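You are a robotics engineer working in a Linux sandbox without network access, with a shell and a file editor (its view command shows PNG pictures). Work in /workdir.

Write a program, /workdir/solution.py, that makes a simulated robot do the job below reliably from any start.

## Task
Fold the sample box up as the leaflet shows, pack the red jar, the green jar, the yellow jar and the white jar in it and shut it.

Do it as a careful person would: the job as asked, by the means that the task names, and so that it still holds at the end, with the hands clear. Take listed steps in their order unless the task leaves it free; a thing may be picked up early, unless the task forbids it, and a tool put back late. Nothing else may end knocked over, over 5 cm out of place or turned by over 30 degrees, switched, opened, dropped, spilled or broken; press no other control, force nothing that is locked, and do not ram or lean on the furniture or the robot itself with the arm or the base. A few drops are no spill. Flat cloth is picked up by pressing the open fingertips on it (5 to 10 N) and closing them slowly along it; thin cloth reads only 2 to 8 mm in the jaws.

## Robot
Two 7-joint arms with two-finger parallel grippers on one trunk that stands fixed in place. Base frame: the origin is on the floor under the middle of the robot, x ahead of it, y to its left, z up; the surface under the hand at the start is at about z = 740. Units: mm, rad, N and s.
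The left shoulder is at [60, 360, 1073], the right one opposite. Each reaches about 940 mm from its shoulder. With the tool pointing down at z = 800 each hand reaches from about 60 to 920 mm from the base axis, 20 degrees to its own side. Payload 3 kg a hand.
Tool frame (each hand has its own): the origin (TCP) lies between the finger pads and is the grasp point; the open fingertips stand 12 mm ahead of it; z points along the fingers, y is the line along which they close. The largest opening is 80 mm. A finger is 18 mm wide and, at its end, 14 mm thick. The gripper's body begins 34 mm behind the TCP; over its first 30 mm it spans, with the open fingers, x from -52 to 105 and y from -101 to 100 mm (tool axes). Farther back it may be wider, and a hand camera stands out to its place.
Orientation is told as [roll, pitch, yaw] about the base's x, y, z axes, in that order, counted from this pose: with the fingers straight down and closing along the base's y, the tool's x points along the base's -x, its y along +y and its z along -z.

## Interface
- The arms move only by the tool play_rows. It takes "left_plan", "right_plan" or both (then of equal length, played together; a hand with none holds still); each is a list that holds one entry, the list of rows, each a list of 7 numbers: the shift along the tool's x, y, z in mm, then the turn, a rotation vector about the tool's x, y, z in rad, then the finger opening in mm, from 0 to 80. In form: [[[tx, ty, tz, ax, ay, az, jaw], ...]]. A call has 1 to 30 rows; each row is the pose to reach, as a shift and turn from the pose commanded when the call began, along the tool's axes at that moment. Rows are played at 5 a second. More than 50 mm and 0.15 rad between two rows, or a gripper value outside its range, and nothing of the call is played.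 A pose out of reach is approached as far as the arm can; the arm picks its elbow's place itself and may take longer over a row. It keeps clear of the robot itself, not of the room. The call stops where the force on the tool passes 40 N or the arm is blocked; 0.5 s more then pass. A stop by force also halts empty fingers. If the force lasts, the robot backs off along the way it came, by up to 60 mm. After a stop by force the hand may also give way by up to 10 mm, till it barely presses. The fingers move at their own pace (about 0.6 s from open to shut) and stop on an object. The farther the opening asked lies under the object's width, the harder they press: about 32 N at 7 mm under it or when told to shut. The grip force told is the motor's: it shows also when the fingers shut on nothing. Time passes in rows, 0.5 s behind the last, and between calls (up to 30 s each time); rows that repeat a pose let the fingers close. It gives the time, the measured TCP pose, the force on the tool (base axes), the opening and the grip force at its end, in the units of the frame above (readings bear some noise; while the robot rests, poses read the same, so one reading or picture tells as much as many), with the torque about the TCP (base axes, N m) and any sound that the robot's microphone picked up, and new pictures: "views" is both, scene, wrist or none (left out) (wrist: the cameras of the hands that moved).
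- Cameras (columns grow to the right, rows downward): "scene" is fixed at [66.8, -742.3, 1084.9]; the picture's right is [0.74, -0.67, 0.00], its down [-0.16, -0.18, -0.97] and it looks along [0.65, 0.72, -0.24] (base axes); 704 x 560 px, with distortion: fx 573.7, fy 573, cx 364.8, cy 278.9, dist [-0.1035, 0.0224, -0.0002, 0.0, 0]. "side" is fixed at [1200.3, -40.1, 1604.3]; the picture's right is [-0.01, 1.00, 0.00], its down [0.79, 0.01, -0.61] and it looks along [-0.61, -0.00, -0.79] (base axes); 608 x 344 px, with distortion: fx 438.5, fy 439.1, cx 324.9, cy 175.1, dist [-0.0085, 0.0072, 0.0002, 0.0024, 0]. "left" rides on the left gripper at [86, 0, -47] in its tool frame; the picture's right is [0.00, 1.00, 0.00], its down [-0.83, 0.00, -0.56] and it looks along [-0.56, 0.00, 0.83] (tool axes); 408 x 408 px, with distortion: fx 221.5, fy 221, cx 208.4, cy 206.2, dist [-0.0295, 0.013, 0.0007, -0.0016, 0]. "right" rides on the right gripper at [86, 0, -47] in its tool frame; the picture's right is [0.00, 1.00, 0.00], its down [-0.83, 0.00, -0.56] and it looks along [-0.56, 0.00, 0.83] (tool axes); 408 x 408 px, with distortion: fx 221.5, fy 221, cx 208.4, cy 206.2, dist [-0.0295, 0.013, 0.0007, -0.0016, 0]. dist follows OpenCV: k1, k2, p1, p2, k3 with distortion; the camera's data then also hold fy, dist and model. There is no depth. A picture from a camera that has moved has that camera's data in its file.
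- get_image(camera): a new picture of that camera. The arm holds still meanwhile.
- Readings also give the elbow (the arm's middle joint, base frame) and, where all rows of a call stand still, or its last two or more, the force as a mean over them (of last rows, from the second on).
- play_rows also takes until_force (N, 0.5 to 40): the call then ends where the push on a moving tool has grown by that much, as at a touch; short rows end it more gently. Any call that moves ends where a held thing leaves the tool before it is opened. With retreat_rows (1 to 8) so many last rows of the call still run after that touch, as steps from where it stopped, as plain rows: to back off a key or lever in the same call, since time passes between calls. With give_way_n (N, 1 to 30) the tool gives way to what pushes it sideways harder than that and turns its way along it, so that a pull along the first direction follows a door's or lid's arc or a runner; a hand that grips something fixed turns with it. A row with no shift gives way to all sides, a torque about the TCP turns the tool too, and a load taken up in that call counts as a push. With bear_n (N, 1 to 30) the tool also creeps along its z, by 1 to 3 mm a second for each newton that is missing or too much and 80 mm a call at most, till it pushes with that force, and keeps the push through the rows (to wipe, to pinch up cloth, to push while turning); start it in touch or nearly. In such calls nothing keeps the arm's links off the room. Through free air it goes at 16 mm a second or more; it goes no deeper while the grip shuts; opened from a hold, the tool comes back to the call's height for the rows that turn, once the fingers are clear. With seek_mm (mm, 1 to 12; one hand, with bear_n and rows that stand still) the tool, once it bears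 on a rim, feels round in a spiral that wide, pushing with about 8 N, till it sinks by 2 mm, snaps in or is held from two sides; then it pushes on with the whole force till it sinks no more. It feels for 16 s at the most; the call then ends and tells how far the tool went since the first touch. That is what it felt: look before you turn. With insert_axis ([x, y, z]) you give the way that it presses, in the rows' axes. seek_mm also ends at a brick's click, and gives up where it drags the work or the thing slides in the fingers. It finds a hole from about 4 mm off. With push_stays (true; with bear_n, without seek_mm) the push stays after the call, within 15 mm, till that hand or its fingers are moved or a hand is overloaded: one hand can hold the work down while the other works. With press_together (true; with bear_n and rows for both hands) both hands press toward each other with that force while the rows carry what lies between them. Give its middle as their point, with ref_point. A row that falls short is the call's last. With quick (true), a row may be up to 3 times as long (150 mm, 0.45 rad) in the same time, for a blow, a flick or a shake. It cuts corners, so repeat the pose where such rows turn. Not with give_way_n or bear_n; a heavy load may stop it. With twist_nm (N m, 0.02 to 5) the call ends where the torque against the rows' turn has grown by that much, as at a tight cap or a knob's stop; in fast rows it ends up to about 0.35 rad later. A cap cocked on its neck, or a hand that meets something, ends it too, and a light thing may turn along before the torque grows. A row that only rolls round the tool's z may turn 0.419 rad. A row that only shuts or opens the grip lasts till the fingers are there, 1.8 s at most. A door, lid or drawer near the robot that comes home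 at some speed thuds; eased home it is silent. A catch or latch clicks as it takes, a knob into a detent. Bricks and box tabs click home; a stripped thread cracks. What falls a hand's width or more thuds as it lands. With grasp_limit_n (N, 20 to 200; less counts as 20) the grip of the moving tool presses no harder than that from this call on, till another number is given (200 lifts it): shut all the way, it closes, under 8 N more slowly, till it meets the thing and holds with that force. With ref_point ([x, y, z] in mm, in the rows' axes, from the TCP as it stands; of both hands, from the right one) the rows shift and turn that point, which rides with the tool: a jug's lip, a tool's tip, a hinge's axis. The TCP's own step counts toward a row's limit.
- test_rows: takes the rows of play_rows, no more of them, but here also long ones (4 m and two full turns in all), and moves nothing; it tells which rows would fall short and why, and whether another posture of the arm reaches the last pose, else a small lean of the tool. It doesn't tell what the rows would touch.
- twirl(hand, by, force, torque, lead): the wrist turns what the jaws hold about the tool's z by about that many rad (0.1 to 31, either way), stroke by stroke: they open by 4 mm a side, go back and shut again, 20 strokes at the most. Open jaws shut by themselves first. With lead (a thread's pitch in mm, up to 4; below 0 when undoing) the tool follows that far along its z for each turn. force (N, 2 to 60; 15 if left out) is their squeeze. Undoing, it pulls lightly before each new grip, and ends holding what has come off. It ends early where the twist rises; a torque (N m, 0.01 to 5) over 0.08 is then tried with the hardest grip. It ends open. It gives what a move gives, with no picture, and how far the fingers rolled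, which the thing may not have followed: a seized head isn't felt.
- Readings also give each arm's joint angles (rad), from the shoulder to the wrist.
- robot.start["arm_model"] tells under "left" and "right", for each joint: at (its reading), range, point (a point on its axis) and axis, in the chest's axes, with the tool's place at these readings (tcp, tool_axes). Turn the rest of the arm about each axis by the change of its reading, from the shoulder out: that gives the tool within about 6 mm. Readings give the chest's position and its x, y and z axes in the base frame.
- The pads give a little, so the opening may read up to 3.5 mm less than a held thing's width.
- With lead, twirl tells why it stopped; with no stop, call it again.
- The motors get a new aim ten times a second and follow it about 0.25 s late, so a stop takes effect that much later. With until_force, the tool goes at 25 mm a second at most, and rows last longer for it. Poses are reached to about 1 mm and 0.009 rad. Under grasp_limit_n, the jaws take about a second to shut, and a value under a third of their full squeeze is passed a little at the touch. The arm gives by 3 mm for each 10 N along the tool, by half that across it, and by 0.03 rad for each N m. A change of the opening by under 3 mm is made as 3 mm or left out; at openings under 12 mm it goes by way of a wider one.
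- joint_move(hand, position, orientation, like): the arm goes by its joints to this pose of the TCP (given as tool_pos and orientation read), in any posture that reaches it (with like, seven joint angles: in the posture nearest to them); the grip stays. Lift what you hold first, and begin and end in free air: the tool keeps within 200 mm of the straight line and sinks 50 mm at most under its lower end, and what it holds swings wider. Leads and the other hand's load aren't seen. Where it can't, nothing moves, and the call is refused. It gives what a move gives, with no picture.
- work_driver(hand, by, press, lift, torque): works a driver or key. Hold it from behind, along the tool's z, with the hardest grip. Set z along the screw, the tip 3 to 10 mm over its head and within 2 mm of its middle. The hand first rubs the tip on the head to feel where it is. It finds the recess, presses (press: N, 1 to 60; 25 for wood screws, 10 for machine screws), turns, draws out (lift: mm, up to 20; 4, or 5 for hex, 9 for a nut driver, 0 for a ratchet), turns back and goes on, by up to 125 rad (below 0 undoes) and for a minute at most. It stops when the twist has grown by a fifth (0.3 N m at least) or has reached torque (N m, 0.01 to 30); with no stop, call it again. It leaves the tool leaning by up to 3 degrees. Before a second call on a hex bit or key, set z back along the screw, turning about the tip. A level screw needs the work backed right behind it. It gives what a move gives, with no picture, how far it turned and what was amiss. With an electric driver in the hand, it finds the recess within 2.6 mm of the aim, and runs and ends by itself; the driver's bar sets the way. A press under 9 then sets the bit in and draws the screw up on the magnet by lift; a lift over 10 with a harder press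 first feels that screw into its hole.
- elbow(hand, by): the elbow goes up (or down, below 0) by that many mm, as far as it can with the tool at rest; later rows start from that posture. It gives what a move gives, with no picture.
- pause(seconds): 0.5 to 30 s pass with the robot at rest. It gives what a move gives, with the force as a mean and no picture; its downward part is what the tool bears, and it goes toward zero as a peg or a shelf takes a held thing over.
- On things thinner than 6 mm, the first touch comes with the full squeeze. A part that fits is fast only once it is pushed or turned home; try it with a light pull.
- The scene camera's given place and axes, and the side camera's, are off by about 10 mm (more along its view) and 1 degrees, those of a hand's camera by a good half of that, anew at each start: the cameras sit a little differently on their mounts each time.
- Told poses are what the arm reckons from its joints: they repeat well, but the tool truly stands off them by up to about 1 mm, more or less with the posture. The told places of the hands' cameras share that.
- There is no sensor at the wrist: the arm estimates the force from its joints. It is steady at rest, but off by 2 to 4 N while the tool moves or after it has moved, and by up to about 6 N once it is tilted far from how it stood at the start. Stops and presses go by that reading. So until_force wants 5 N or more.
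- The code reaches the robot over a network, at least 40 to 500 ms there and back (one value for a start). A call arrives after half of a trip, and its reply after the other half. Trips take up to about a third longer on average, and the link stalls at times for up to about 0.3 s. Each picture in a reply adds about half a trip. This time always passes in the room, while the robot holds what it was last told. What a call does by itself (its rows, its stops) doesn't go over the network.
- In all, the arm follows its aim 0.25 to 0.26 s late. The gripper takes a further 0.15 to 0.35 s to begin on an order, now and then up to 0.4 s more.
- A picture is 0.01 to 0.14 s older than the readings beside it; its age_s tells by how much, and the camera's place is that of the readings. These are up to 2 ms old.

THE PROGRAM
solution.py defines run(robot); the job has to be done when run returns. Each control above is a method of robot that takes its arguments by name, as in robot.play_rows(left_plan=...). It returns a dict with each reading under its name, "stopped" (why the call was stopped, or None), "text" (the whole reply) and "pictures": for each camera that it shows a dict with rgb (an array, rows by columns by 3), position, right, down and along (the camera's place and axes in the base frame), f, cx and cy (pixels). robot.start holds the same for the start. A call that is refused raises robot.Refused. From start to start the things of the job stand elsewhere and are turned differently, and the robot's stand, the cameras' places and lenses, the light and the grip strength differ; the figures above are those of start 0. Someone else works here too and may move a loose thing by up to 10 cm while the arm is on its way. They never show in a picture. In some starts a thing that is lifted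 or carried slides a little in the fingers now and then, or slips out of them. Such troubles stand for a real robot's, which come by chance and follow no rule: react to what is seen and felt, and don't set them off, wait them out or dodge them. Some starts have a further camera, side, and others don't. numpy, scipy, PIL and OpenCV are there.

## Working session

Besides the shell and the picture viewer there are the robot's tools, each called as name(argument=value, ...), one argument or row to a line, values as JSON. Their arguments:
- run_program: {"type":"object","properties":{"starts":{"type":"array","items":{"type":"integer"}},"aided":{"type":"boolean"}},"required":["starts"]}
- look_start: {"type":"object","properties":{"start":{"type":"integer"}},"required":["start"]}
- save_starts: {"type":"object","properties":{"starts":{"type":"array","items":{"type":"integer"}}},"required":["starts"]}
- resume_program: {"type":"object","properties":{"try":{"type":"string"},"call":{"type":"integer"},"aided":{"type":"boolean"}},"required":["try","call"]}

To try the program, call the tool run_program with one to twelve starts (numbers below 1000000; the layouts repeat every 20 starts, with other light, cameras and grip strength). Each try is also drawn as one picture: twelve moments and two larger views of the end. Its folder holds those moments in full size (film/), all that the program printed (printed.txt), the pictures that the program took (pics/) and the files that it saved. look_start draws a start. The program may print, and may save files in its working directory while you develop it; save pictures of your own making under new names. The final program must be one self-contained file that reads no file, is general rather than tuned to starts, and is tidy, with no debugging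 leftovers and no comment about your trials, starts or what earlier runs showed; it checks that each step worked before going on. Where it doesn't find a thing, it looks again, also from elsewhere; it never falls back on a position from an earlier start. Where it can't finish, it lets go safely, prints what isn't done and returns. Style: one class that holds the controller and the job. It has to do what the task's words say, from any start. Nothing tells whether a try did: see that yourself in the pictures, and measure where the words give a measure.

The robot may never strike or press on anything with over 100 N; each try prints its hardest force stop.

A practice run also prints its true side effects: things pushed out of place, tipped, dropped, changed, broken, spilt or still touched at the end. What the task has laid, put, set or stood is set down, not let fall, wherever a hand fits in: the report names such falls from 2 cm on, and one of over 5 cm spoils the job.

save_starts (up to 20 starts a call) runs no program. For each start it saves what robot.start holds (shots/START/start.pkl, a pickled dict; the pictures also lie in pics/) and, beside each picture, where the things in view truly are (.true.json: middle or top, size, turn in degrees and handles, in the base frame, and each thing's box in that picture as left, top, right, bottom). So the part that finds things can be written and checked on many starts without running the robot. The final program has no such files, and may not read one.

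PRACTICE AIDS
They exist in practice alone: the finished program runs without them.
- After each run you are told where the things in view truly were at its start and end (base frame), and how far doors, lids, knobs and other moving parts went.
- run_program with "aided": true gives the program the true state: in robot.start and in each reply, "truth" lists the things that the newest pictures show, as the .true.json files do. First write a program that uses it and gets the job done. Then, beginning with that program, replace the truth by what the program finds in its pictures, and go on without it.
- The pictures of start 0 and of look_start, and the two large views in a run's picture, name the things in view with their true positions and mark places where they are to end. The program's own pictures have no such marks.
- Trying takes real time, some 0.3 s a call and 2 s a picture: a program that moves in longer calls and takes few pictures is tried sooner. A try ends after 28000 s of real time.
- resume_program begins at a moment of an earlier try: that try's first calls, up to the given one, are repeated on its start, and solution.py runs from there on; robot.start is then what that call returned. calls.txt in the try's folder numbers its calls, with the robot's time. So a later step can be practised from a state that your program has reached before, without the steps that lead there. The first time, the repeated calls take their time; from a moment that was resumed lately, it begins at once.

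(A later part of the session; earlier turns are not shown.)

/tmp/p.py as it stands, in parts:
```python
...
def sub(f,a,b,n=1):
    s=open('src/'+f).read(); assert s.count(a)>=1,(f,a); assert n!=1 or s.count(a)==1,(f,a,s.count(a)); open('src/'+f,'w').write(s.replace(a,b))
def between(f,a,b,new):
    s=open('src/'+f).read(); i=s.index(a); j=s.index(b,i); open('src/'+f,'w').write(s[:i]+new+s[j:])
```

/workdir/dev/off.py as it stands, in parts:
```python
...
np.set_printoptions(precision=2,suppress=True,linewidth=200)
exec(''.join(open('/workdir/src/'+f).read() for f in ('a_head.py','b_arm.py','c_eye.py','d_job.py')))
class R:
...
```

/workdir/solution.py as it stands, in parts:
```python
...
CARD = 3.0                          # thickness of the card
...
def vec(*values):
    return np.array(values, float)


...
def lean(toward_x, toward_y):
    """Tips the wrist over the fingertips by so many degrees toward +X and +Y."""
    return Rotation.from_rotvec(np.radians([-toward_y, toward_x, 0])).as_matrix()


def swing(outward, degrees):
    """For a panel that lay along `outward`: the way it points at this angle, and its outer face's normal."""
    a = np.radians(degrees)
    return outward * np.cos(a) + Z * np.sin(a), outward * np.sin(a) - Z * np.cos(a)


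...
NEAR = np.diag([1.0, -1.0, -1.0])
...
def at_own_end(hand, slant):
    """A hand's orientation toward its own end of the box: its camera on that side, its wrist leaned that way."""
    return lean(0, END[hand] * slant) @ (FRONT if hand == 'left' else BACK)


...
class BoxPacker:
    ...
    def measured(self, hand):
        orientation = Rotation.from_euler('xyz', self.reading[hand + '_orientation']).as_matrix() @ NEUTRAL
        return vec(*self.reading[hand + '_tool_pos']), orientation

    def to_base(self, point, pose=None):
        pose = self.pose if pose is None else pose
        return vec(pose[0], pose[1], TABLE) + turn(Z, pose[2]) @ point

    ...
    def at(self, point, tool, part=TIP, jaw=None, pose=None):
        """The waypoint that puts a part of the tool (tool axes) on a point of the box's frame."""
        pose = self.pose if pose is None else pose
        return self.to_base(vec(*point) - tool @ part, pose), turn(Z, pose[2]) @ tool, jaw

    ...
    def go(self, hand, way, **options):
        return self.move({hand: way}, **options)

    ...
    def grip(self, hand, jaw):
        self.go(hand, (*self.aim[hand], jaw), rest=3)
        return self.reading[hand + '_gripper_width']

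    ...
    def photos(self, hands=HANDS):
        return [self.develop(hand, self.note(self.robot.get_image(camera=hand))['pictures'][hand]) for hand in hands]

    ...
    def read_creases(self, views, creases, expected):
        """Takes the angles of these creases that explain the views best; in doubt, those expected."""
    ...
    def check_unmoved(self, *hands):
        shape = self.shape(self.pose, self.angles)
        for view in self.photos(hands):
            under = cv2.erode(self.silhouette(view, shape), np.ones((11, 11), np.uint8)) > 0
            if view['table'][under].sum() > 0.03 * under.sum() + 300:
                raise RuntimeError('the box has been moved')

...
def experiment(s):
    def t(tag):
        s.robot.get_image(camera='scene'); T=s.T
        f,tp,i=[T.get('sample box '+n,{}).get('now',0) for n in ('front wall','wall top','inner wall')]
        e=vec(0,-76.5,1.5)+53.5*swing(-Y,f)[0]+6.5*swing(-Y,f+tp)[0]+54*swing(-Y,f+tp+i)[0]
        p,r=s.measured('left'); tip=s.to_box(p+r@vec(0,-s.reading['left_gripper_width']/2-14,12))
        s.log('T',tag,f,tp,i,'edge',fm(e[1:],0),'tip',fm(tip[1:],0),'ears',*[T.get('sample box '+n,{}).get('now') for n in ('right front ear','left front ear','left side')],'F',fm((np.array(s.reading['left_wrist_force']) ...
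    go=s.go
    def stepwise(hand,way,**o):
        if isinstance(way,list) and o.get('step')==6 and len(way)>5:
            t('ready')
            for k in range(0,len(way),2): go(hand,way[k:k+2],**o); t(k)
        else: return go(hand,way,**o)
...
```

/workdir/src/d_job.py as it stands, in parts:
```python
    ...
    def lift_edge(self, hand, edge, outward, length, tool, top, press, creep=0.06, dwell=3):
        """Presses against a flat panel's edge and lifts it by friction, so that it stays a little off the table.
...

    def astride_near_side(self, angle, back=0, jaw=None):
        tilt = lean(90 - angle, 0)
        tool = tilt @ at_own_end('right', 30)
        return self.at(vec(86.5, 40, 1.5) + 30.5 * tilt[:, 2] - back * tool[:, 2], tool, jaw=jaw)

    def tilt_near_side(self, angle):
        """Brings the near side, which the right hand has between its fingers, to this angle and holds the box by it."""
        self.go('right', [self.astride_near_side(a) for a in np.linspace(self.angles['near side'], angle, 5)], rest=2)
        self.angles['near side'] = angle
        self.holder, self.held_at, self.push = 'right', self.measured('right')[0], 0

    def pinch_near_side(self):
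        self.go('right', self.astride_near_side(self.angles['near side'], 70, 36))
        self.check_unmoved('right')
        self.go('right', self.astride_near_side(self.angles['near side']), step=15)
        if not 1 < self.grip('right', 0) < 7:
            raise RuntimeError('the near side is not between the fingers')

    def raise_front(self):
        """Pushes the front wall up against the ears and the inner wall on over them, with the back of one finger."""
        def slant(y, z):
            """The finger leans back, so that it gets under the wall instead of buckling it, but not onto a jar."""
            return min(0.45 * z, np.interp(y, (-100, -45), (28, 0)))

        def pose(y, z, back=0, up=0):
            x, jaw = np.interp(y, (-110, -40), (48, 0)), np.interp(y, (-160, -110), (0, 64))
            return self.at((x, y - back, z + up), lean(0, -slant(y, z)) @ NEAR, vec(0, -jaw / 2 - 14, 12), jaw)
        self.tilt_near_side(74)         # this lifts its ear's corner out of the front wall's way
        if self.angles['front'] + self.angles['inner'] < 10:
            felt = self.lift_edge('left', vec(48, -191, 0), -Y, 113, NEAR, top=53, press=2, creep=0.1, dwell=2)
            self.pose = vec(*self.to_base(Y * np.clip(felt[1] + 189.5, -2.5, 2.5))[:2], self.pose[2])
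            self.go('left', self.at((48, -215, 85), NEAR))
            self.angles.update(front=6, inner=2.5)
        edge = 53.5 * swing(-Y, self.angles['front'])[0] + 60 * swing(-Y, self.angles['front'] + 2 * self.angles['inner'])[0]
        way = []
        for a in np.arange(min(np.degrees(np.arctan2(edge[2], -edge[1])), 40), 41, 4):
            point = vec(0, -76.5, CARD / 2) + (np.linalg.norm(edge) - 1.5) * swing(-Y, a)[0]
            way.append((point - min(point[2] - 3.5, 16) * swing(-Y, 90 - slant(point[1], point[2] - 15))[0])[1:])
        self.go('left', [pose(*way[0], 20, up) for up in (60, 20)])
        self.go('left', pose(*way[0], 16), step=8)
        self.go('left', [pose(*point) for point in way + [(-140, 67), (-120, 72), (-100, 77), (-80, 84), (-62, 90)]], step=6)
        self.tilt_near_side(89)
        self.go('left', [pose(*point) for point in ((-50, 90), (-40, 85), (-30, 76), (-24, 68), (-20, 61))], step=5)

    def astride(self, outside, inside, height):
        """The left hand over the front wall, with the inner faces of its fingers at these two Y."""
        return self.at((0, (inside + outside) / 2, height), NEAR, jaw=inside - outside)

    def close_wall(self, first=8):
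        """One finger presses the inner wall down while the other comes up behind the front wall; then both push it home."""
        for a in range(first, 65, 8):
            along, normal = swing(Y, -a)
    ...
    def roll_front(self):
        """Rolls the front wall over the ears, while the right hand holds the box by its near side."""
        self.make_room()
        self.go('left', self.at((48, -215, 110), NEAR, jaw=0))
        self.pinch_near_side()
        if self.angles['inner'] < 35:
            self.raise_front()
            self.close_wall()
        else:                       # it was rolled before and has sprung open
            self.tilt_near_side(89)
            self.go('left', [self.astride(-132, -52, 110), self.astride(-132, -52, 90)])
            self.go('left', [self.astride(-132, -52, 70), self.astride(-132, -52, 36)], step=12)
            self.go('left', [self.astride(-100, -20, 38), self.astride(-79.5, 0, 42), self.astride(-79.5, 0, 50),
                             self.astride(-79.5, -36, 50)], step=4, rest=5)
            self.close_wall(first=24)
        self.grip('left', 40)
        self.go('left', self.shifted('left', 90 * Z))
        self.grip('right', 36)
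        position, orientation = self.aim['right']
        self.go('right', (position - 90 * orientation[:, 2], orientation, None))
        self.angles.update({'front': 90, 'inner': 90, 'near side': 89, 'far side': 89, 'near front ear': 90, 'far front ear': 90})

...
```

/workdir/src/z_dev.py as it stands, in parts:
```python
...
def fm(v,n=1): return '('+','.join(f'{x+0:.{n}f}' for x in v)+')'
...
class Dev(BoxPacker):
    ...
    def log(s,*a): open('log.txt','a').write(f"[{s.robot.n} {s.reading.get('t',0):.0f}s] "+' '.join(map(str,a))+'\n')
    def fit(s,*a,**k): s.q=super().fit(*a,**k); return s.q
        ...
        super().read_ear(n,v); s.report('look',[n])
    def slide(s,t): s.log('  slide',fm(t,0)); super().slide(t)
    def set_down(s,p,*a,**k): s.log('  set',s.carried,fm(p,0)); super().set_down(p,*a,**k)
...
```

```bash
cd /workdir; cat > /tmp/e5.py <<'E'
import sys; sys.path.insert(0,'/tmp')
from p import *
between('d_job.py',"    def astride_near_side(self","    def astride(self", '''    def pinch_near_side(self):
        """Takes the near side between the right hand's fingers and holds it upright."""
        def pose(a, back=0, jaw=None):
            tilt = lean(90 - a, 0)
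            tool = tilt @ at_own_end('right', 30)
            return self.at(vec(86.5, 40, 1.5) + 30.5 * tilt[:, 2] - back * tool[:, 2], tool, jaw=jaw)
        start = min(self.angles['near side'], 89)
        self.go('right', pose(start, 70, 36))
        self.check_unmoved('right')
        self.go('right', pose(start), step=15)
        if not 1 < self.grip('right', 0) < 7:
            raise RuntimeError('the near side is not between the fingers')
        self.go('right', [pose(a) for a in np.linspace(start, 89, 5)], rest=2)
        self.angles['near side'] = 89
        self.holder, self.held_at, self.push = 'right', self.measured('right')[0], 0

    def front_edge(self):
        """The way from the front wall's crease to the tips of the tabs."""
        front, inner = self.angles['front'], self.angles['inner']
        return 53.5 * swing(-Y, front)[0] + 60.5 * swing(-Y, front + 2 * inner)[0]

    def lift_front(self):
        """Lifts the front wall off the table and looks how high its edge stays."""
        felt = self.lift_edge('left', vec(48, -191, 0), -Y, 113, NEAR, top=53, press=2, creep=0.1, dwell=2)
        pose = vec(*self.to_base(Y * np.clip(felt[1] + 189.5, -2.5, 2.5))[:2], self.pose[2])
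        self.go('left', self.at((48, -170, 130), NEAR, jaw=80), rest=1)
        views = self.photos(['left'])
        self.angles['inner'] = 2.5
        self.read_creases(views, ['front'], {'front': 8})
        self.fit(views, ['front'])
        self.pose = pose
        if self.front_edge()[2] < 11:
            raise RuntimeError('the front wall has stayed on the table')

    def raise_front(self):
        """Pushes the front wall up against the ears and the inner wall on over them, with the back of one finger.

        The card clings to the finger, which therefore keeps its distance from the crease, or the wall would buckle.
        """
        def slant(y, z):
            """The finger leans back to get under the wall, but never so far that the hand could meet a jar."""
            return min(0.45 * z, np.interp(y, (-100, -45), (28, 0)))

        def pose(y, z, back=0, up=0):
            x, jaw = np.interp(y, (-110, -40), (48, 0)), np.interp(y, (-160, -110), (0, 64))
            return self.at((x, y - back, z + up), lean(0, -slant(y, z)) @ NEAR, vec(0, -jaw / 2 - 14, 12), jaw)
        edge, way = self.front_edge(), []
        first = min(np.degrees(np.arctan2(edge[2], -edge[1])), 80)
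        for a in np.arange(first, 91, 4):
            point = vec(0, -76.5, CARD / 2) + (np.linalg.norm(edge) - 1.5 + 0.03 * (a - first)) * swing(-Y, a)[0]
            _, y, z = point - 11 * swing(-Y, max(90 - slant(point[1], point[2] - 10), a))[0]
            way.append((y, max(z, 3.5)))
        way += [(-62, 98), (-50, 93), (-40, 86), (-30, 76), (-24, 68), (-20, 61)]
        self.go('left', [pose(*way[0], 20, up) for up in (70, 20)])
        self.go('left', pose(*way[0], 16), step=8)
        self.go('left', [pose(*point) for point in way], step=6)

''')
sub('d_job.py','''            self.tilt_near_side(89)
''','')
sub('d_job.py','''        if self.angles['inner'] < 35:
            self.raise_front()''','''        if self.front_edge()[2] < 13:
            self.lift_front()
        if self.angles['inner'] < 35:
            self.raise_front()''')
sub('z_dev.py','''    def slide(s,t):''','''    def raise_front(s):
        s.log('  edge',fm(s.front_edge()[1:]+(-76.5,1.5),0),fm([s.angles['front'],s.angles['inner']],0),'q%.2f'%(s.q or 0)); super().raise_front()
    def slide(s,t):''')
E
python3 /tmp/e5.py; sed -i "s/'ears',\*\[T.get('sample box '+n,{}).get('now') for n in ('right front ear','left front ear','left side')\],//; s/range(0,len(way),2): go(hand,way\[k:k+2\]/range(0,len(way),3): go(hand,way[k:k+3]/" /tmp/exp_roll.txt; dev/x runs/064_start46/state_255.pkl < /tmp/exp_roll.txt; cp solution.py /tmp/sol_a.py;  dev/x runs/064_start46/state_194.pkl < /tmp/exp_roll.txt; sed -i "s/        elif x.startswith('slide')/        elif x.startswith('edge'): out.append('E'+x[5:])\n&/" dev/S
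```

```text
(no output)
```

resume_program(
  try="064_start46",
  call=194,
  aided=true,
)

```text
start 46: the program ran to its end; ended at 471 s after 59 calls; force stops 0; side effects: none; picture: runs/068_start46/film.png
truly, at the start (base frame, mm): sample box middle [577.0, -138.0, 741.0], turned -151.0 degrees; red jar middle [685.0, 312.0, 755.0], turned 26.0 degrees; sample box inside top [577.0, -140.0, 743.0], turned -151.0 degrees; green jar middle [659.0, 214.0, 755.0], turned -39.0 degrees; yellow jar middle [526.0, 193.0, 755.0], turned -99.0 degrees; white jar middle [666.0, 142.0, 755.0], turned 10.0 degrees; sample box right side middle [478.0, -194.0, 741.0], turned to -0.0 degrees (shut 90.0, open 0.0); sample box right back ear middle [528.0, -283.0, 741.0], turned to 0.0 degrees (shut 90.0, open 0.0); sample box right front ear middle [428.0, -105.0, 741.0], turned to -0.0 degrees (shut 90.0, open 0.0); sample box back wall middle [627.0, -228.0, 741.0], turned to -0.0 degrees (shut 90.0, open 0.0); sample box front wall middle [526.0, -48.0, 741.0], turned to -0.0 degrees (shut 90.0, open 0.0); sample box wall top middle [511.0, -22.0, 741.0], turned to -0.0 degrees (shut 90.0, open 0.0); sample box right lid wing middle [588.0, -367.0, 741.0], turned to 0.0 degrees (shut 90.0, open 0.0); sample box inner wall middle [497.0, 3.0, 741.0], turned to -0.0 degrees (shut 90.0, open 0.0); sample box left side middle [675.0, -83.0, 741.0], turned to -0.0 degrees (shut 90.0, open 0.0); sample box lid middle [675.0, -314.0, 741.0], turned to 0.0 degrees (shut 90.0, open 0.0)
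truly, at the end (base frame, mm): sample box middle [524.0, -145.0, 741.0], turned 178.0 degrees; red jar middle [685.0, 312.0, 755.0], turned 26.0 degrees; sample box inside top [524.0, -147.0, 743.0], turned 178.0 degrees; green jar middle [659.0, 214.0, 755.0], turned -39.0 degrees; yellow jar middle [526.0, 193.0, 755.0], turned -99.0 degrees; white jar middle [666.0, 142.0, 755.0], turned 10.0 degrees; sample box wall top middle [527.0, -72.0, 795.0], turned to 88.6 degrees (shut 90.0, open 0.0); sample box inner wall middle [527.0, -76.0, 769.0], turned to 90.7 degrees (shut 90.0, open 0.0); sample box front wall middle [527.0, -69.0, 768.0], turned to 89.5 degrees (shut 90.0, open 0.0); sample box right front ear middle [470.0, -70.0, 768.0], turned to 89.6 degrees (shut 90.0, open 0.0); sample box left front ear middle [585.0, -74.0, 768.0], turned to 89.6 degrees (shut 90.0, open 0.0); sample box right back ear middle [464.0, -217.0, 768.0], turned to 88.5 degrees (shut 90.0, open 0.0); sample box right side middle [438.0, -142.0, 768.0], turned to 89.1 degrees (shut 90.0, open 0.0); sample box left side middle [611.0, -149.0, 768.0], turned to 89.2 degrees (shut 90.0, open 0.0); sample box back wall middle [521.0, -249.0, 741.0], turned to -0.0 degrees (shut 90.0, open 0.0); sample box right lid wing middle [414.0, -346.0, 742.0], turned to 0.2 degrees (shut 90.0, open 0.0)
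truly, parts that move: sample box right side turns from 90 (shut) to 0 (open) degrees: -0 at the start, -0 to 90 on the way, 89.1 at the end; sample box right back ear turns from 90 (shut) to 0 (open) degrees: 0 at the start, 0 to 88.6 on the way, 88.5 at the end; sample box right front ear turns from 90 (shut) to 0 (open) degrees: -0 at the start, -0 to 101.7 on the way, 89.6 at the end; sample box back wall turns from 90 (shut) to 0 (open) degrees: -0 at the start, -0.3 to 0.2 on the way, -0 at the end; sample box front wall turns from 90 (shut) to 0 (open) degrees: -0 at the start, -0 to 90.9 on the way, 89.5 at the end; sample box wall top turns from 90 (shut) to 0 (open) degrees: -0 at the start, -0.3 to 96.7 on the way, 88.6 at the end; sample box right lid wing turns from 90 (shut) to 0 (open) degrees: 0 at the start, 0 to 0.2 on the way, 0.2 at the end; sample box inner wall turns from 90 (shut) to 0 (open) degrees: -0 at the start, -0.9 to 108.4 on the way, 90.7 at the end
```

```bash
cd /workdir; cut -d']' -f2 runs/068_*/log.txt | cut -c1-150; cp /tmp/sol_a.py solution.py
```

```text
   edge (-187,31) (12,2) q0.88
 T ready 11.5 4.9 -0.9 edge (-187,28) tip (-199,20) F (-2,1) give (0.0,-0.2)
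 T 0 16.7 8.6 1.9 edge (-182,44) tip (-178,35) F (-6,2) give (0.1,-0.9)
 T 3 25.5 12.3 5.2 edge (-169,65) tip (-165,56) F (-5,1) give (0.0,0.0)
 T 6 35.2 15.0 7.6 edge (-153,83) tip (-149,74) F (-3,1) give (-0.1,0.0)
 T 9 47.9 15.3 7.8 edge (-133,98) tip (-130,89) F (-5,0) give (0.0,0.0)
 T 12 60.8 14.9 7.4 edge (-111,108) tip (-111,99) F (-6,-0) give (0.1,0.0)
 T 15 74.4 12.5 5.3 edge (-89,113) tip (-90,104) F (-5,-3) give (0.2,0.0)
 T 18 90.4 12.7 5.3 edge (-58,113) tip (-63,98) F (-5,4) give (0.1,0.1)
 T 21 90.8 50.0 13.5 edge (-22,83) tip (-31,77) F (-6,3) give (1.0,-1.2)
 T 24 90.9 69.9 13.0 edge (-16,63) tip (-21,63) F (-5,3) give (0.6,-1.2)
   stop play<stepwise<seat_tabs stopped in row 4 (left hand): the held thing left the tool; the commanded pose is now the measured o
   heard click, click
 T end 89.5 88.6 90.7 edge (-69,1) tip (-39,87) F (-2,-0) give (0.0,0.0)
 clicks 2
 end
```

resume_program(
  try="064_start46",
  call=255,
  aided=true,
)

```text
start 46: the program crashed; ended at 555 s after 38 calls; force stops 0; side effects: sample box right side is still touched; picture: runs/069_start46/film.png
truly, at the start (base frame, mm): sample box middle [577.0, -138.0, 741.0], turned -151.0 degrees; red jar middle [685.0, 312.0, 755.0], turned 26.0 degrees; sample box inside top [577.0, -140.0, 743.0], turned -151.0 degrees; green jar middle [659.0, 214.0, 755.0], turned -39.0 degrees; yellow jar middle [526.0, 193.0, 755.0], turned -99.0 degrees; white jar middle [666.0, 142.0, 755.0], turned 10.0 degrees; sample box right side middle [478.0, -194.0, 741.0], turned to -0.0 degrees (shut 90.0, open 0.0); sample box right back ear middle [528.0, -283.0, 741.0], turned to 0.0 degrees (shut 90.0, open 0.0); sample box right front ear middle [428.0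, -105.0, 741.0], turned to -0.0 degrees (shut 90.0, open 0.0); sample box back wall middle [627.0, -228.0, 741.0], turned to -0.0 degrees (shut 90.0, open 0.0); sample box front wall middle [526.0, -48.0, 741.0], turned to -0.0 degrees (shut 90.0, open 0.0); sample box wall top middle [511.0, -22.0, 741.0], turned to -0.0 degrees (shut 90.0, open 0.0); sample box right lid wing middle [588.0, -367.0, 741.0], turned to 0.0 degrees (shut 90.0, open 0.0); sample box inner wall middle [497.0, 3.0, 741.0], turned to -0.0 degrees (shut 90.0, open 0.0); sample box left side middle [675.0, -83.0, 741.0], turned to -0.0 degrees (shut 90.0, open 0.0); sample box lid middle [675.0, -314.0, 741.0], turned to 0.0 degrees (shut 90.0, open 0.0)
truly, at the end (base frame, mm): sample box middle [526.0, -145.0, 742.0], turned 178.0 degrees; red jar middle [685.0, 312.0, 755.0], turned 26.0 degrees; sample box inside top [526.0, -147.0, 743.0], turned 178.0 degrees; yellow jar middle [526.0, 193.0, 755.0], turned -99.0 degrees; sample box front wall middle [530.0, -43.0, 750.0], turned to 17.9 degrees (shut 90.0, open 0.0); sample box right back ear middle [465.0, -217.0, 768.0], turned to 88.5 degrees (shut 90.0, open 0.0); sample box right side middle [439.0, -142.0, 768.0], turned to 89.1 degrees (shut 90.0, open 0.0); sample box wall top middle [531.0, -16.0, 760.0], turned to 27.8 degrees (shut 90.0, open 0.0); sample box right front ear middle [471.0, -68.0, 768.0], turned to 85.6 degrees (shut 90.0, open 0.0); sample box left front ear middle [593.0, -72.0, 774.0], turned to 84.7 degrees (shut 90.0, open 0.0); sample box inner wall middle [532.0, 3.0, 783.0], turned to 3.8 degrees (shut 90.0, open 0.0); sample box back wall middle [522.0, -249.0, 742.0], turned to 0.0 degrees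 (shut 90.0, open 0.0); sample box left side middle [619.0, -149.0, 767.0], turned to 75.6 degrees (shut 90.0, open 0.0); sample box left back ear middle [587.0, -223.0, 774.0], turned to 86.3 degrees (shut 90.0, open 0.0); sample box right lid wing middle [416.0, -346.0, 742.0], turned to 0.2 degrees (shut 90.0, open 0.0); sample box lid middle [518.0, -346.0, 742.0], turned to -0.0 degrees (shut 90.0, open 0.0)
truly, parts that move: sample box right side turns from 90 (shut) to 0 (open) degrees: -0 at the start, -0 to 89.2 on the way, 89.1 at the end; sample box right back ear turns from 90 (shut) to 0 (open) degrees: 0 at the start, 0 to 88.5 on the way, 88.5 at the end; sample box right front ear turns from 90 (shut) to 0 (open) degrees: -0 at the start, -0 to 85.6 on the way, 85.6 at the end; sample box back wall turns from 90 (shut) to 0 (open) degrees: -0 at the start, -0.3 to 0.3 on the way, 0 at the end; sample box front wall turns from 90 (shut) to 0 (open) degrees: -0 at the start, -0 to 43.5 on the way, 17.9 at the end; sample box wall top turns from 90 (shut) to 0 (open) degrees: -0 at the start, -0 to 45.5 on the way, 27.8 at the end; sample box right lid wing turns from 90 (shut) to 0 (open) degrees: 0 at the start, 0 to 0.2 on the way, 0.2 at the end; sample box inner wall turns from 90 (shut) to 0 (open) degrees: -0 at the start, -0 to 8.8 on the way, 3.8 at the end
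Traceback (most recent call last):
  File "solution.py", line 1431, in run
    d.run(); d.log('end')
    ~~~~~^^
  File "solution.py", line 1451, in experiment
    s.roll_front(); t('end'); s.log('clicks',s.clicks)
    ~~~~~~~~~~~~^^
  File "solution.py", line 998, in roll_front
    self.close_wall()
    ~~~~~~~~~~~~~~~^^
  File "solution.py", line 965, in close_wall
    self.seat_tabs()
    ~~~~~~~~~~~~~~^^
  File "solution.py", line 976, in seat_tabs
    raise RuntimeError('the rolled wall is not between the fingers')
RuntimeError: the rolled wall is not between the fingers
```

```bash
cd /workdir; cut -d']' -f2 runs/069_*/log.txt | cut -c1-150
```

```text
   edge (-174,53) (13,14) q0.00
 T ready 10.1 27.6 3.0 edge (-175,50) tip (-185,42) F (-3,2) give (0.0,0.1)
 T 0 17.0 30.6 4.8 edge (-165,65) tip (-161,57) F (-4,-1) give (-0.1,0.0)
 T 3 25.2 36.8 6.9 edge (-147,80) tip (-145,73) F (-3,-2) give (0.1,0.1)
 T 6 34.7 41.8 7.7 edge (-127,92) tip (-127,87) F (-6,0) give (0.1,-0.1)
 T 9 43.5 45.5 8.8 edge (-108,98) tip (-108,96) F (-6,-2) give (0.3,-0.2)
 T 12 18.3 28.1 3.8 edge (-166,64) tip (-87,101) F (-3,0) give (-0.3,0.4)
 T 15 18.3 28.1 3.8 edge (-166,64) tip (-51,93) F (-4,1) give (0.0,0.1)
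 T 18 18.3 28.1 3.8 edge (-166,64) tip (-24,68) F (-3,2) give (0.0,0.1)
 T 21 18.3 28.1 3.8 edge (-166,64) tip (-20,61) F (-3,2) give (0.0,0.1)
```

```bash
cd /workdir && cat src/a_head.py && cat src/b_arm.py
```

```text
"""Fold the sample box up, pack the four jars in it and shut it.

Most places are given in the box's own frame: the origin lies on the table under the middle of the
box's base, Y points toward the lid, Z up, and X toward the near side (the one facing the robot).
"""
import contextlib
import itertools
import re
from functools import partial

import cv2
import numpy as np
from scipy.optimize import least_squares
from scipy.spatial.transform import Rotation

TABLE = 740.0                       # height of the table top
CARD = 3.0                          # thickness of the card
WALL = 56.0                         # height of the rolled front wall
JAR_RADIUS, JAR_HEIGHT = 19.5, 30.0
GRASP = 24.0                        # height at which a jar is held
JARS = ('red', 'green', 'yellow', 'white')
HANDS = ('left', 'right')
OTHER = {'left': 'right', 'right': 'left'}
END = {'left': -1, 'right': 1}      # the end of the box, along its Y, that is each hand's own
SHOULDER = {'left': np.array([60.0, 360.0]), 'right': np.array([60.0, -360.0])}
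X, Y, Z = np.eye(3)
AROUND = np.stack(np.meshgrid(*[np.arange(-45, 46.0)] * 2, indexing='ij'), -1)      # a fine map around a jar


def vec(*values):
    return np.array(values, float)


def turn(axis, degrees):
    return Rotation.from_rotvec(np.radians(degrees) * np.asarray(axis, float)).as_matrix()


def lean(toward_x, toward_y):
    """Tips the wrist over the fingertips by so many degrees toward +X and +Y."""
    return Rotation.from_rotvec(np.radians([-toward_y, toward_x, 0])).as_matrix()


def swing(outward, degrees):
    """For a panel that lay along `outward`: the way it points at this angle, and its outer face's normal."""
    a = np.radians(degrees)
    return outward * np.cos(a) + Z * np.sin(a), outward * np.sin(a) - Z * np.cos(a)


# Tool orientations with the fingers down, named by the side on which the hand's camera sits.
NEAR = np.diag([1.0, -1.0, -1.0])
BACK = turn(Z, 90) @ NEAR
FRONT = turn(Z, -90) @ NEAR
NEUTRAL = np.diag([-1.0, 1.0, -1.0])        # what the robot tells as orientation [0, 0, 0]
TIP = vec(0, 0, 12)                         # the fingertips' middle in the tool frame
CAMERA = vec(86, 0, -47)                    # the hand camera's place in the tool frame


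def at_own_end(hand, slant):
    """A hand's orientation toward its own end of the box: its camera on that side, its wrist leaned that way."""
    return lean(0, END[hand] * slant) @ (FRONT if hand == 'left' else BACK)


def blank():
    """The flat blank: panel -> (parent, point on the crease, way from the crease to the free edge, outline)."""
    def both_sides(half):
        return half + [(-x, y) for x, y in reversed(half)]
    panels = {
        'base': (None, None, None, both_sides([(86.5, -76.5), (86.5, 76.5)])),
        'front': ('base', (0, -76.5), -Y, both_sides([(87, -76.5), (87, -130)])),
        'top': ('front', (0, -130), -Y, both_sides([(84.5, -130), (84.5, -136.5)])),
        'inner': ('top', (0, -136.5), -Y, both_sides([(84.2, -136.5), (80.7, -187.7)])),
        'back': ('base', (0, 76.5), Y, both_sides([(87, 76.5), (87, 129.5)])),
        'lid': ('back', (0, 129.5), Y, both_sides([(83, 129.5), (83, 272.5)])),
        'flap': ('lid', (0, 272.5), Y, both_sides([(77.7, 272.5), (65.7, 317.2)])),
    }
    for name, s in (('near', 1), ('far', -1)):
        def mirror(outline, t=1):
            return [(s * x, t * y) for x, y in outline]
        ear = [(89.5, 73.2), (137.8, 73.2), (137.8, 113.6), (127.8, 133.1), (89.5, 133.1)]
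        wing = [(82, 135.5), (96, 140.5), (108, 152), (117.6, 166.2), (127.2, 185.5), (127.2, 248.7), (82, 266)]
        panels[name + ' side'] = ('base', (s * 86.5, 0), s * X, mirror([(86.5, -73.2), (139.8, -73.2), (139.8, 73.2), (86.5, 73.2)]))
        panels[name + ' front ear'] = (name + ' side', (0, -73.2), -Y, mirror(ear, -1))
        panels[name + ' back ear'] = (name + ' side', (0, 73.2), Y, mirror(ear))
        panels[name + ' wing'] = ('lid', (s * 82, 0), s * X, mirror(wing))
        panels[name + ' tab'] = ('inner', (0, -187.7), -Y, mirror([(31, -187.7), (31, -190.7), (65, -190.7), (65, -187.7)]))
    return panels


PANELS = blank()


class BoxPacker:
    """Drives both arms, keeps track of the box and the jars through the hand cameras, and does the job."""

    CELL = 4.0      # grain of the table's map

    def __init__(self, robot):
        self.robot = robot
        self.reading = dict(robot.start)
        self.aim = {hand: self.measured(hand) for hand in HANDS}
        self.jaw = {hand: float(np.clip(self.reading[hand + '_gripper_width'], 0, 80)) for hand in HANDS}
        self.clicks = 0
        self.carried = None                                 # the jar in the left hand
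        self.holder = None                                  # the hand that holds the box,
        self.held_at, self.push = np.zeros(3), 0            # where it stood last, and how hard it bears down
        self.mount = {hand: np.zeros(6) for hand in HANDS}  # each camera's shift and turn off its told place
        self.table_warmth = {}
        self.cells = np.stack(np.meshgrid(np.arange(200, 1000, self.CELL), np.arange(-700, 700, self.CELL), indexing='ij'), -1)
        self.bare = np.zeros(self.cells.shape[:2], bool)    # where the table's top has been seen
        self.covered = self.bare.copy()                     # where the box or a jar has stood
        self.rim = self.rims()
        self.pose = vec(550, -120, 180)                     # the box's x, y and yaw; only a place to begin looking
        self.angles = dict.fromkeys(PANELS, 0.0)
        self.farther = dict.fromkeys(PANELS, 0)             # how much more than usual each panel needs bending
        self.jars = {}                                      # each jar's place,
        self.axis = dict.fromkeys(JARS, Z)                  # and the way from its foot to its cap
        self.views = []

    # ------------------------------------------------------------------ moving the arms

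    def note(self, reply):
        self.reading.update(reply)
        self.clicks += str(reply.get('heard')).count('click')
        return reply

    def measured(self, hand):
        orientation = Rotation.from_euler('xyz', self.reading[hand + '_orientation']).as_matrix() @ NEUTRAL
        return vec(*self.reading[hand + '_tool_pos']), orientation

    def to_base(self, point, pose=None):
        pose = self.pose if pose is None else pose
        return vec(pose[0], pose[1], TABLE) + turn(Z, pose[2]) @ point

    def to_box(self, point, pose=None):
        pose = self.pose if pose is None else pose
        return (point - vec(pose[0], pose[1], TABLE)) @ turn(Z, pose[2])

    def at(self, point, tool, part=TIP, jaw=None, pose=None):
        """The waypoint that puts a part of the tool (tool axes) on a point of the box's frame."""
        pose = self.pose if pose is None else pose
        return self.to_base(vec(*point) - tool @ part, pose), turn(Z, pose[2]) @ tool, jaw

    def aimed(self, hand, part):
        position, orientation = self.aim[hand]
        return self.to_box(position + orientation @ part)

    def shifted(self, hand, shift, jaw=None):
        position, orientation = self.aim[hand]
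        return position + turn(Z, self.pose[2]) @ vec(*shift), orientation, jaw

    @staticmethod
    def foot(tool, jaw=0, toward=0 * X):
        """The fingertips' lowest edge or corner; of those on the side `toward`, if that is given."""
        corners = np.array([(9 * a, (jaw / 2 + 14) * b, 12) for a in (-1, 1) for b in (-1, 1)])
        merit = corners @ tool.T @ (3 * toward - Z)
        return corners[merit > merit.max() - 0.3].mean(axis=0)

    def rows_for(self, ways, step):
        """Cuts the hands' waypoints into equally many poses, none farther apart than a row may be."""
        poses = {hand: [(*self.aim[hand], self.jaw[hand])] for hand in ways}
        for i in range(max(map(len, ways.values()))):
            legs = {}
            for hand, way in ways.items():
                (p0, r0, j0), (p1, r1, j1) = poses[hand][-1], way[min(i, len(way) - 1)]
                legs[hand] = (p0, r0, j0, p1 - p0, Rotation.from_matrix(r0.T @ r1).as_rotvec(), 0 if j1 is None else j1 - j0)
            count = int(max(max(np.linalg.norm(leg[3]) / step, np.linalg.norm(leg[4]) / 0.14) for leg in legs.values())) + 1
            for hand, (p0, r0, j0, shift, twist, opening) in legs.items():
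                for f in np.arange(1, count + 1) / count:
                    poses[hand].append((p0 + f * shift, r0 @ Rotation.from_rotvec(f * twist).as_matrix(), j0 + f * opening))
        return {hand: way[1:] for hand, way in poses.items()}

    def play(self, batch, **options):
        """Plays one call's poses and follows where they leave each hand's aim. Gives the rows played and why it stopped."""
        plans = {}
        for hand, way in batch.items():
            position, orientation = self.aim[hand]
            plans[hand + '_plan'] = [[[*((p - position) @ orientation).tolist(),
                                       *Rotation.from_matrix(orientation.T @ r).as_rotvec().tolist(),
                                       float(np.clip(jaw, 0, 80))] for p, r, jaw in way]]
        reply = self.note(self.robot.play_rows(views='none', **plans, **options))
        stopped = reply['stopped'] or ''
        short = re.search(r'out of reach.*?row (\d+)', reply['text'])      # a row that falls short ends the call, too
        row = re.search(r'row (\d+)', stopped) or short
        for hand, way in batch.items():
            played = min(int(row.group(1)), len(way)) if row else len(way)
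            before = way[played - 2][0] if played > 1 else self.aim[hand][0]
            position, orientation, self.jaw[hand] = way[played - 1]
            here = self.measured(hand)
            if "row's line" in stopped:
                leg = position - before
                position = before + leg * np.clip((here[0] - before) @ leg / max(leg @ leg, 1e-9), -3, 1)
            elif stopped or 'bear_n' in options or (short and np.linalg.norm(here[0] - position) > 3):
                position, orientation = here
            self.aim[hand] = (position, orientation)
        return played, stopped

    def move(self, ways, step=40, rest=0, **options):
        """Moves the hands through their waypoints. Tells whether a touch (until_force) ended the move."""
        if self.holder in ways:
            self.holder = None
        poses = self.rows_for({hand: way if isinstance(way, list) else [way] for hand, way in ways.items()}, step)
        poses = {hand: way + way[-1:] * rest for hand, way in poses.items()}
        jolts = 0
        while any(poses.values()):
            played, stopped = self.play({hand: way[:30] for hand, way in poses.items()}, **options)
            poses = {hand: way[played:] for hand, way in poses.items()}
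            if 'held thing' in stopped:
                if self.carried:
                    name, self.carried = self.carried, None
                    self.jars[name] = self.measured('left')[0][:2]
                    raise RuntimeError(f'the {name} jar slipped from the fingers')
            elif 'passed its limit' in stopped and self.holder and jolts < 2 and (self.holder in stopped or 'until_force' in options):
                jolts += 1
                self.press(self.holder)         # an overload of either hand ends the holding hand's push
                if 'until_force' in options:
                    return True
            elif 'passed its limit' in stopped or 'blocked' in stopped:
                raise RuntimeError('a hand ran into something')
            elif stopped:
                return True
        return False

    def go(self, hand, way, **options):
        return self.move({hand: way}, **options)

    def settle(self, hand, way, **options):
        """Goes to a waypoint in free air and counts further moves from where the hand has truly come to rest."""
        self.go(hand, way, rest=1, **options)
        self.aim[hand] = self.measured(hand)

    def grip(self, hand, jaw):
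        self.go(hand, (*self.aim[hand], jaw), rest=3)
        return self.reading[hand + '_gripper_width']

    def wait(self, seconds):
        self.note(self.robot.pause(seconds=seconds))

    def give(self):
        """How far the hand that holds the box has been drawn along with it."""
        return (self.measured(self.holder)[0] - self.held_at) * (1, 1, 0) if self.holder else 0 * X

    def follow_holder(self):
        shift = self.give()
        self.pose, self.held_at = self.pose + shift, self.held_at + shift

    def touch(self, hand, end, force=6):
        """Creeps toward a waypoint. Tells whether it met something that pushes back, yields, or stops it twice."""
        way, given, first = end[0] - self.aim[hand][0], self.give(), None
        way /= np.linalg.norm(way)
        for _ in range(6):
            stopped = self.go(hand, end, step=1.2, until_force=force)
            if (self.give() - given) @ way > 0.8:
                return True
            if not stopped:
                return False
            here = self.aim[hand][0]
            if -way @ self.reading[hand + '_wrist_force'] > force or (first is not None and np.linalg.norm(here - first) < 1.5):
                return True
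            first = here
        return True

    def take_posture(self, hand, waypoint, wrist=None):
        """Goes by the joints to a waypoint high over the table, with the elbow upright."""
        position, orientation, _ = waypoint
        sign = -1 if hand == 'left' else 1
        out = (position - 207 * orientation[:, 2])[:2] - SHOULDER[hand]
        heading = np.arctan2(out[1], out[0])
        roll = (heading - np.arctan2(-orientation[1, 0], -orientation[0, 0]) + np.pi) % (2 * np.pi) - np.pi
        shoulder, elbow = (np.interp(np.linalg.norm(out), (300, 550, 750), a) for a in ((-0.6, 0.1, 0.8), (2.8, 2.2, 1.2)))
        like = [sign * heading, shoulder, 0, elbow, *(wrist or (0, np.pi - shoulder - elbow, sign * roll))]
        self.note(self.robot.joint_move(hand=hand, position=position.tolist(), like=[float(q) for q in like],
                                        orientation=Rotation.from_matrix(orientation @ NEUTRAL).as_euler('xyz').tolist()))
        self.aim[hand] = (position, orientation)

    def rise(self, height):
        """Lifts both hands straight up till their fingertips are so high over the table; singly if one holds the other up."""
        for hands, slack in ((HANDS, 2), (['left'], 25), (['right'], 25)):
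            missing = {hand: height - self.aimed(hand, TIP)[2] for hand in hands}
            ways = {hand: [self.shifted(hand, Z * min(up, 15)), self.shifted(hand, Z * up)] for hand, up in missing.items() if up > slack}
            if ways:
                self.move(ways, step=30)
            for hand in hands:
                if np.linalg.norm(self.measured(hand)[0] - self.aim[hand][0]) > 2:
                    self.aim[hand] = self.measured(hand)

    def within_reach(self, hand, point, tool):
        """The tool's orientation, leaned toward the arm's shoulder if the point lies too far out for it."""
        home = self.to_box(vec(*SHOULDER[hand], TABLE)) - (point - 219 * tool[:, 2]) * (1, 1, 0)
        distance = np.linalg.norm(home[:2])
        return lean(*home[:2] / distance * np.clip((distance - 772) / 3.5, 0, 30)) @ tool

    def press(self, hand):
        """Makes a hand bear down on the box and stay so."""
        if self.push:
            self.go(hand, self.shifted(hand, 0 * Z), rest=4, bear_n=self.push, push_stays=True,
                    insert_axis=(-self.aim[hand][1][2]).tolist())
        self.holder = hand

    def hold(self, hand, point, tool, jaw, force=22):
        """Presses the fingertips on a point of the box and leaves them pressing."""
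        point, foot = vec(*point), self.foot(tool, jaw)
        self.go(hand, [self.at(point + Z * up, tool, foot, jaw) for up in (70, 25)])
        self.check_unmoved(hand)
        self.go(hand, self.at(point + Z * 3.5, tool, foot), step=12)
        self.go(hand, self.at(point - Z * 6, tool, foot), step=0.6, until_force=5)
        self.go(hand, self.shifted(hand, -1.5 * Z), step=0.5)
        self.push = force
        self.press(hand)
        self.held_at = self.measured(hand)[0]
        if abs(self.aimed(hand, foot)[2] - point[2]) > 8:
            raise RuntimeError('the box is not under the holding hand')

    def let_go(self):
        """Frees both hands from whatever they are at."""
        for hand in HANDS:
            try:
                self.aim[hand] = self.measured(hand)
                if hand == 'left' and self.carried:
                    self.set_down(self.jars[self.carried], self.aim[hand][1])
                elif self.reading[hand + '_gripper_force'] > 15 and self.reading[hand + '_gripper_width'] > 1:
                    self.grip(hand, min(self.reading[hand + '_gripper_width'] + 25, 80))
                position, orientation = self.aim[hand]
                self.go(hand, (position - 45 * orientation[:, 2] + 10 * Z, orientation, None), step=10)
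            except (RuntimeError, self.robot.Refused) as trouble:
                print('while letting go:', trouble)
        self.carried = None
```

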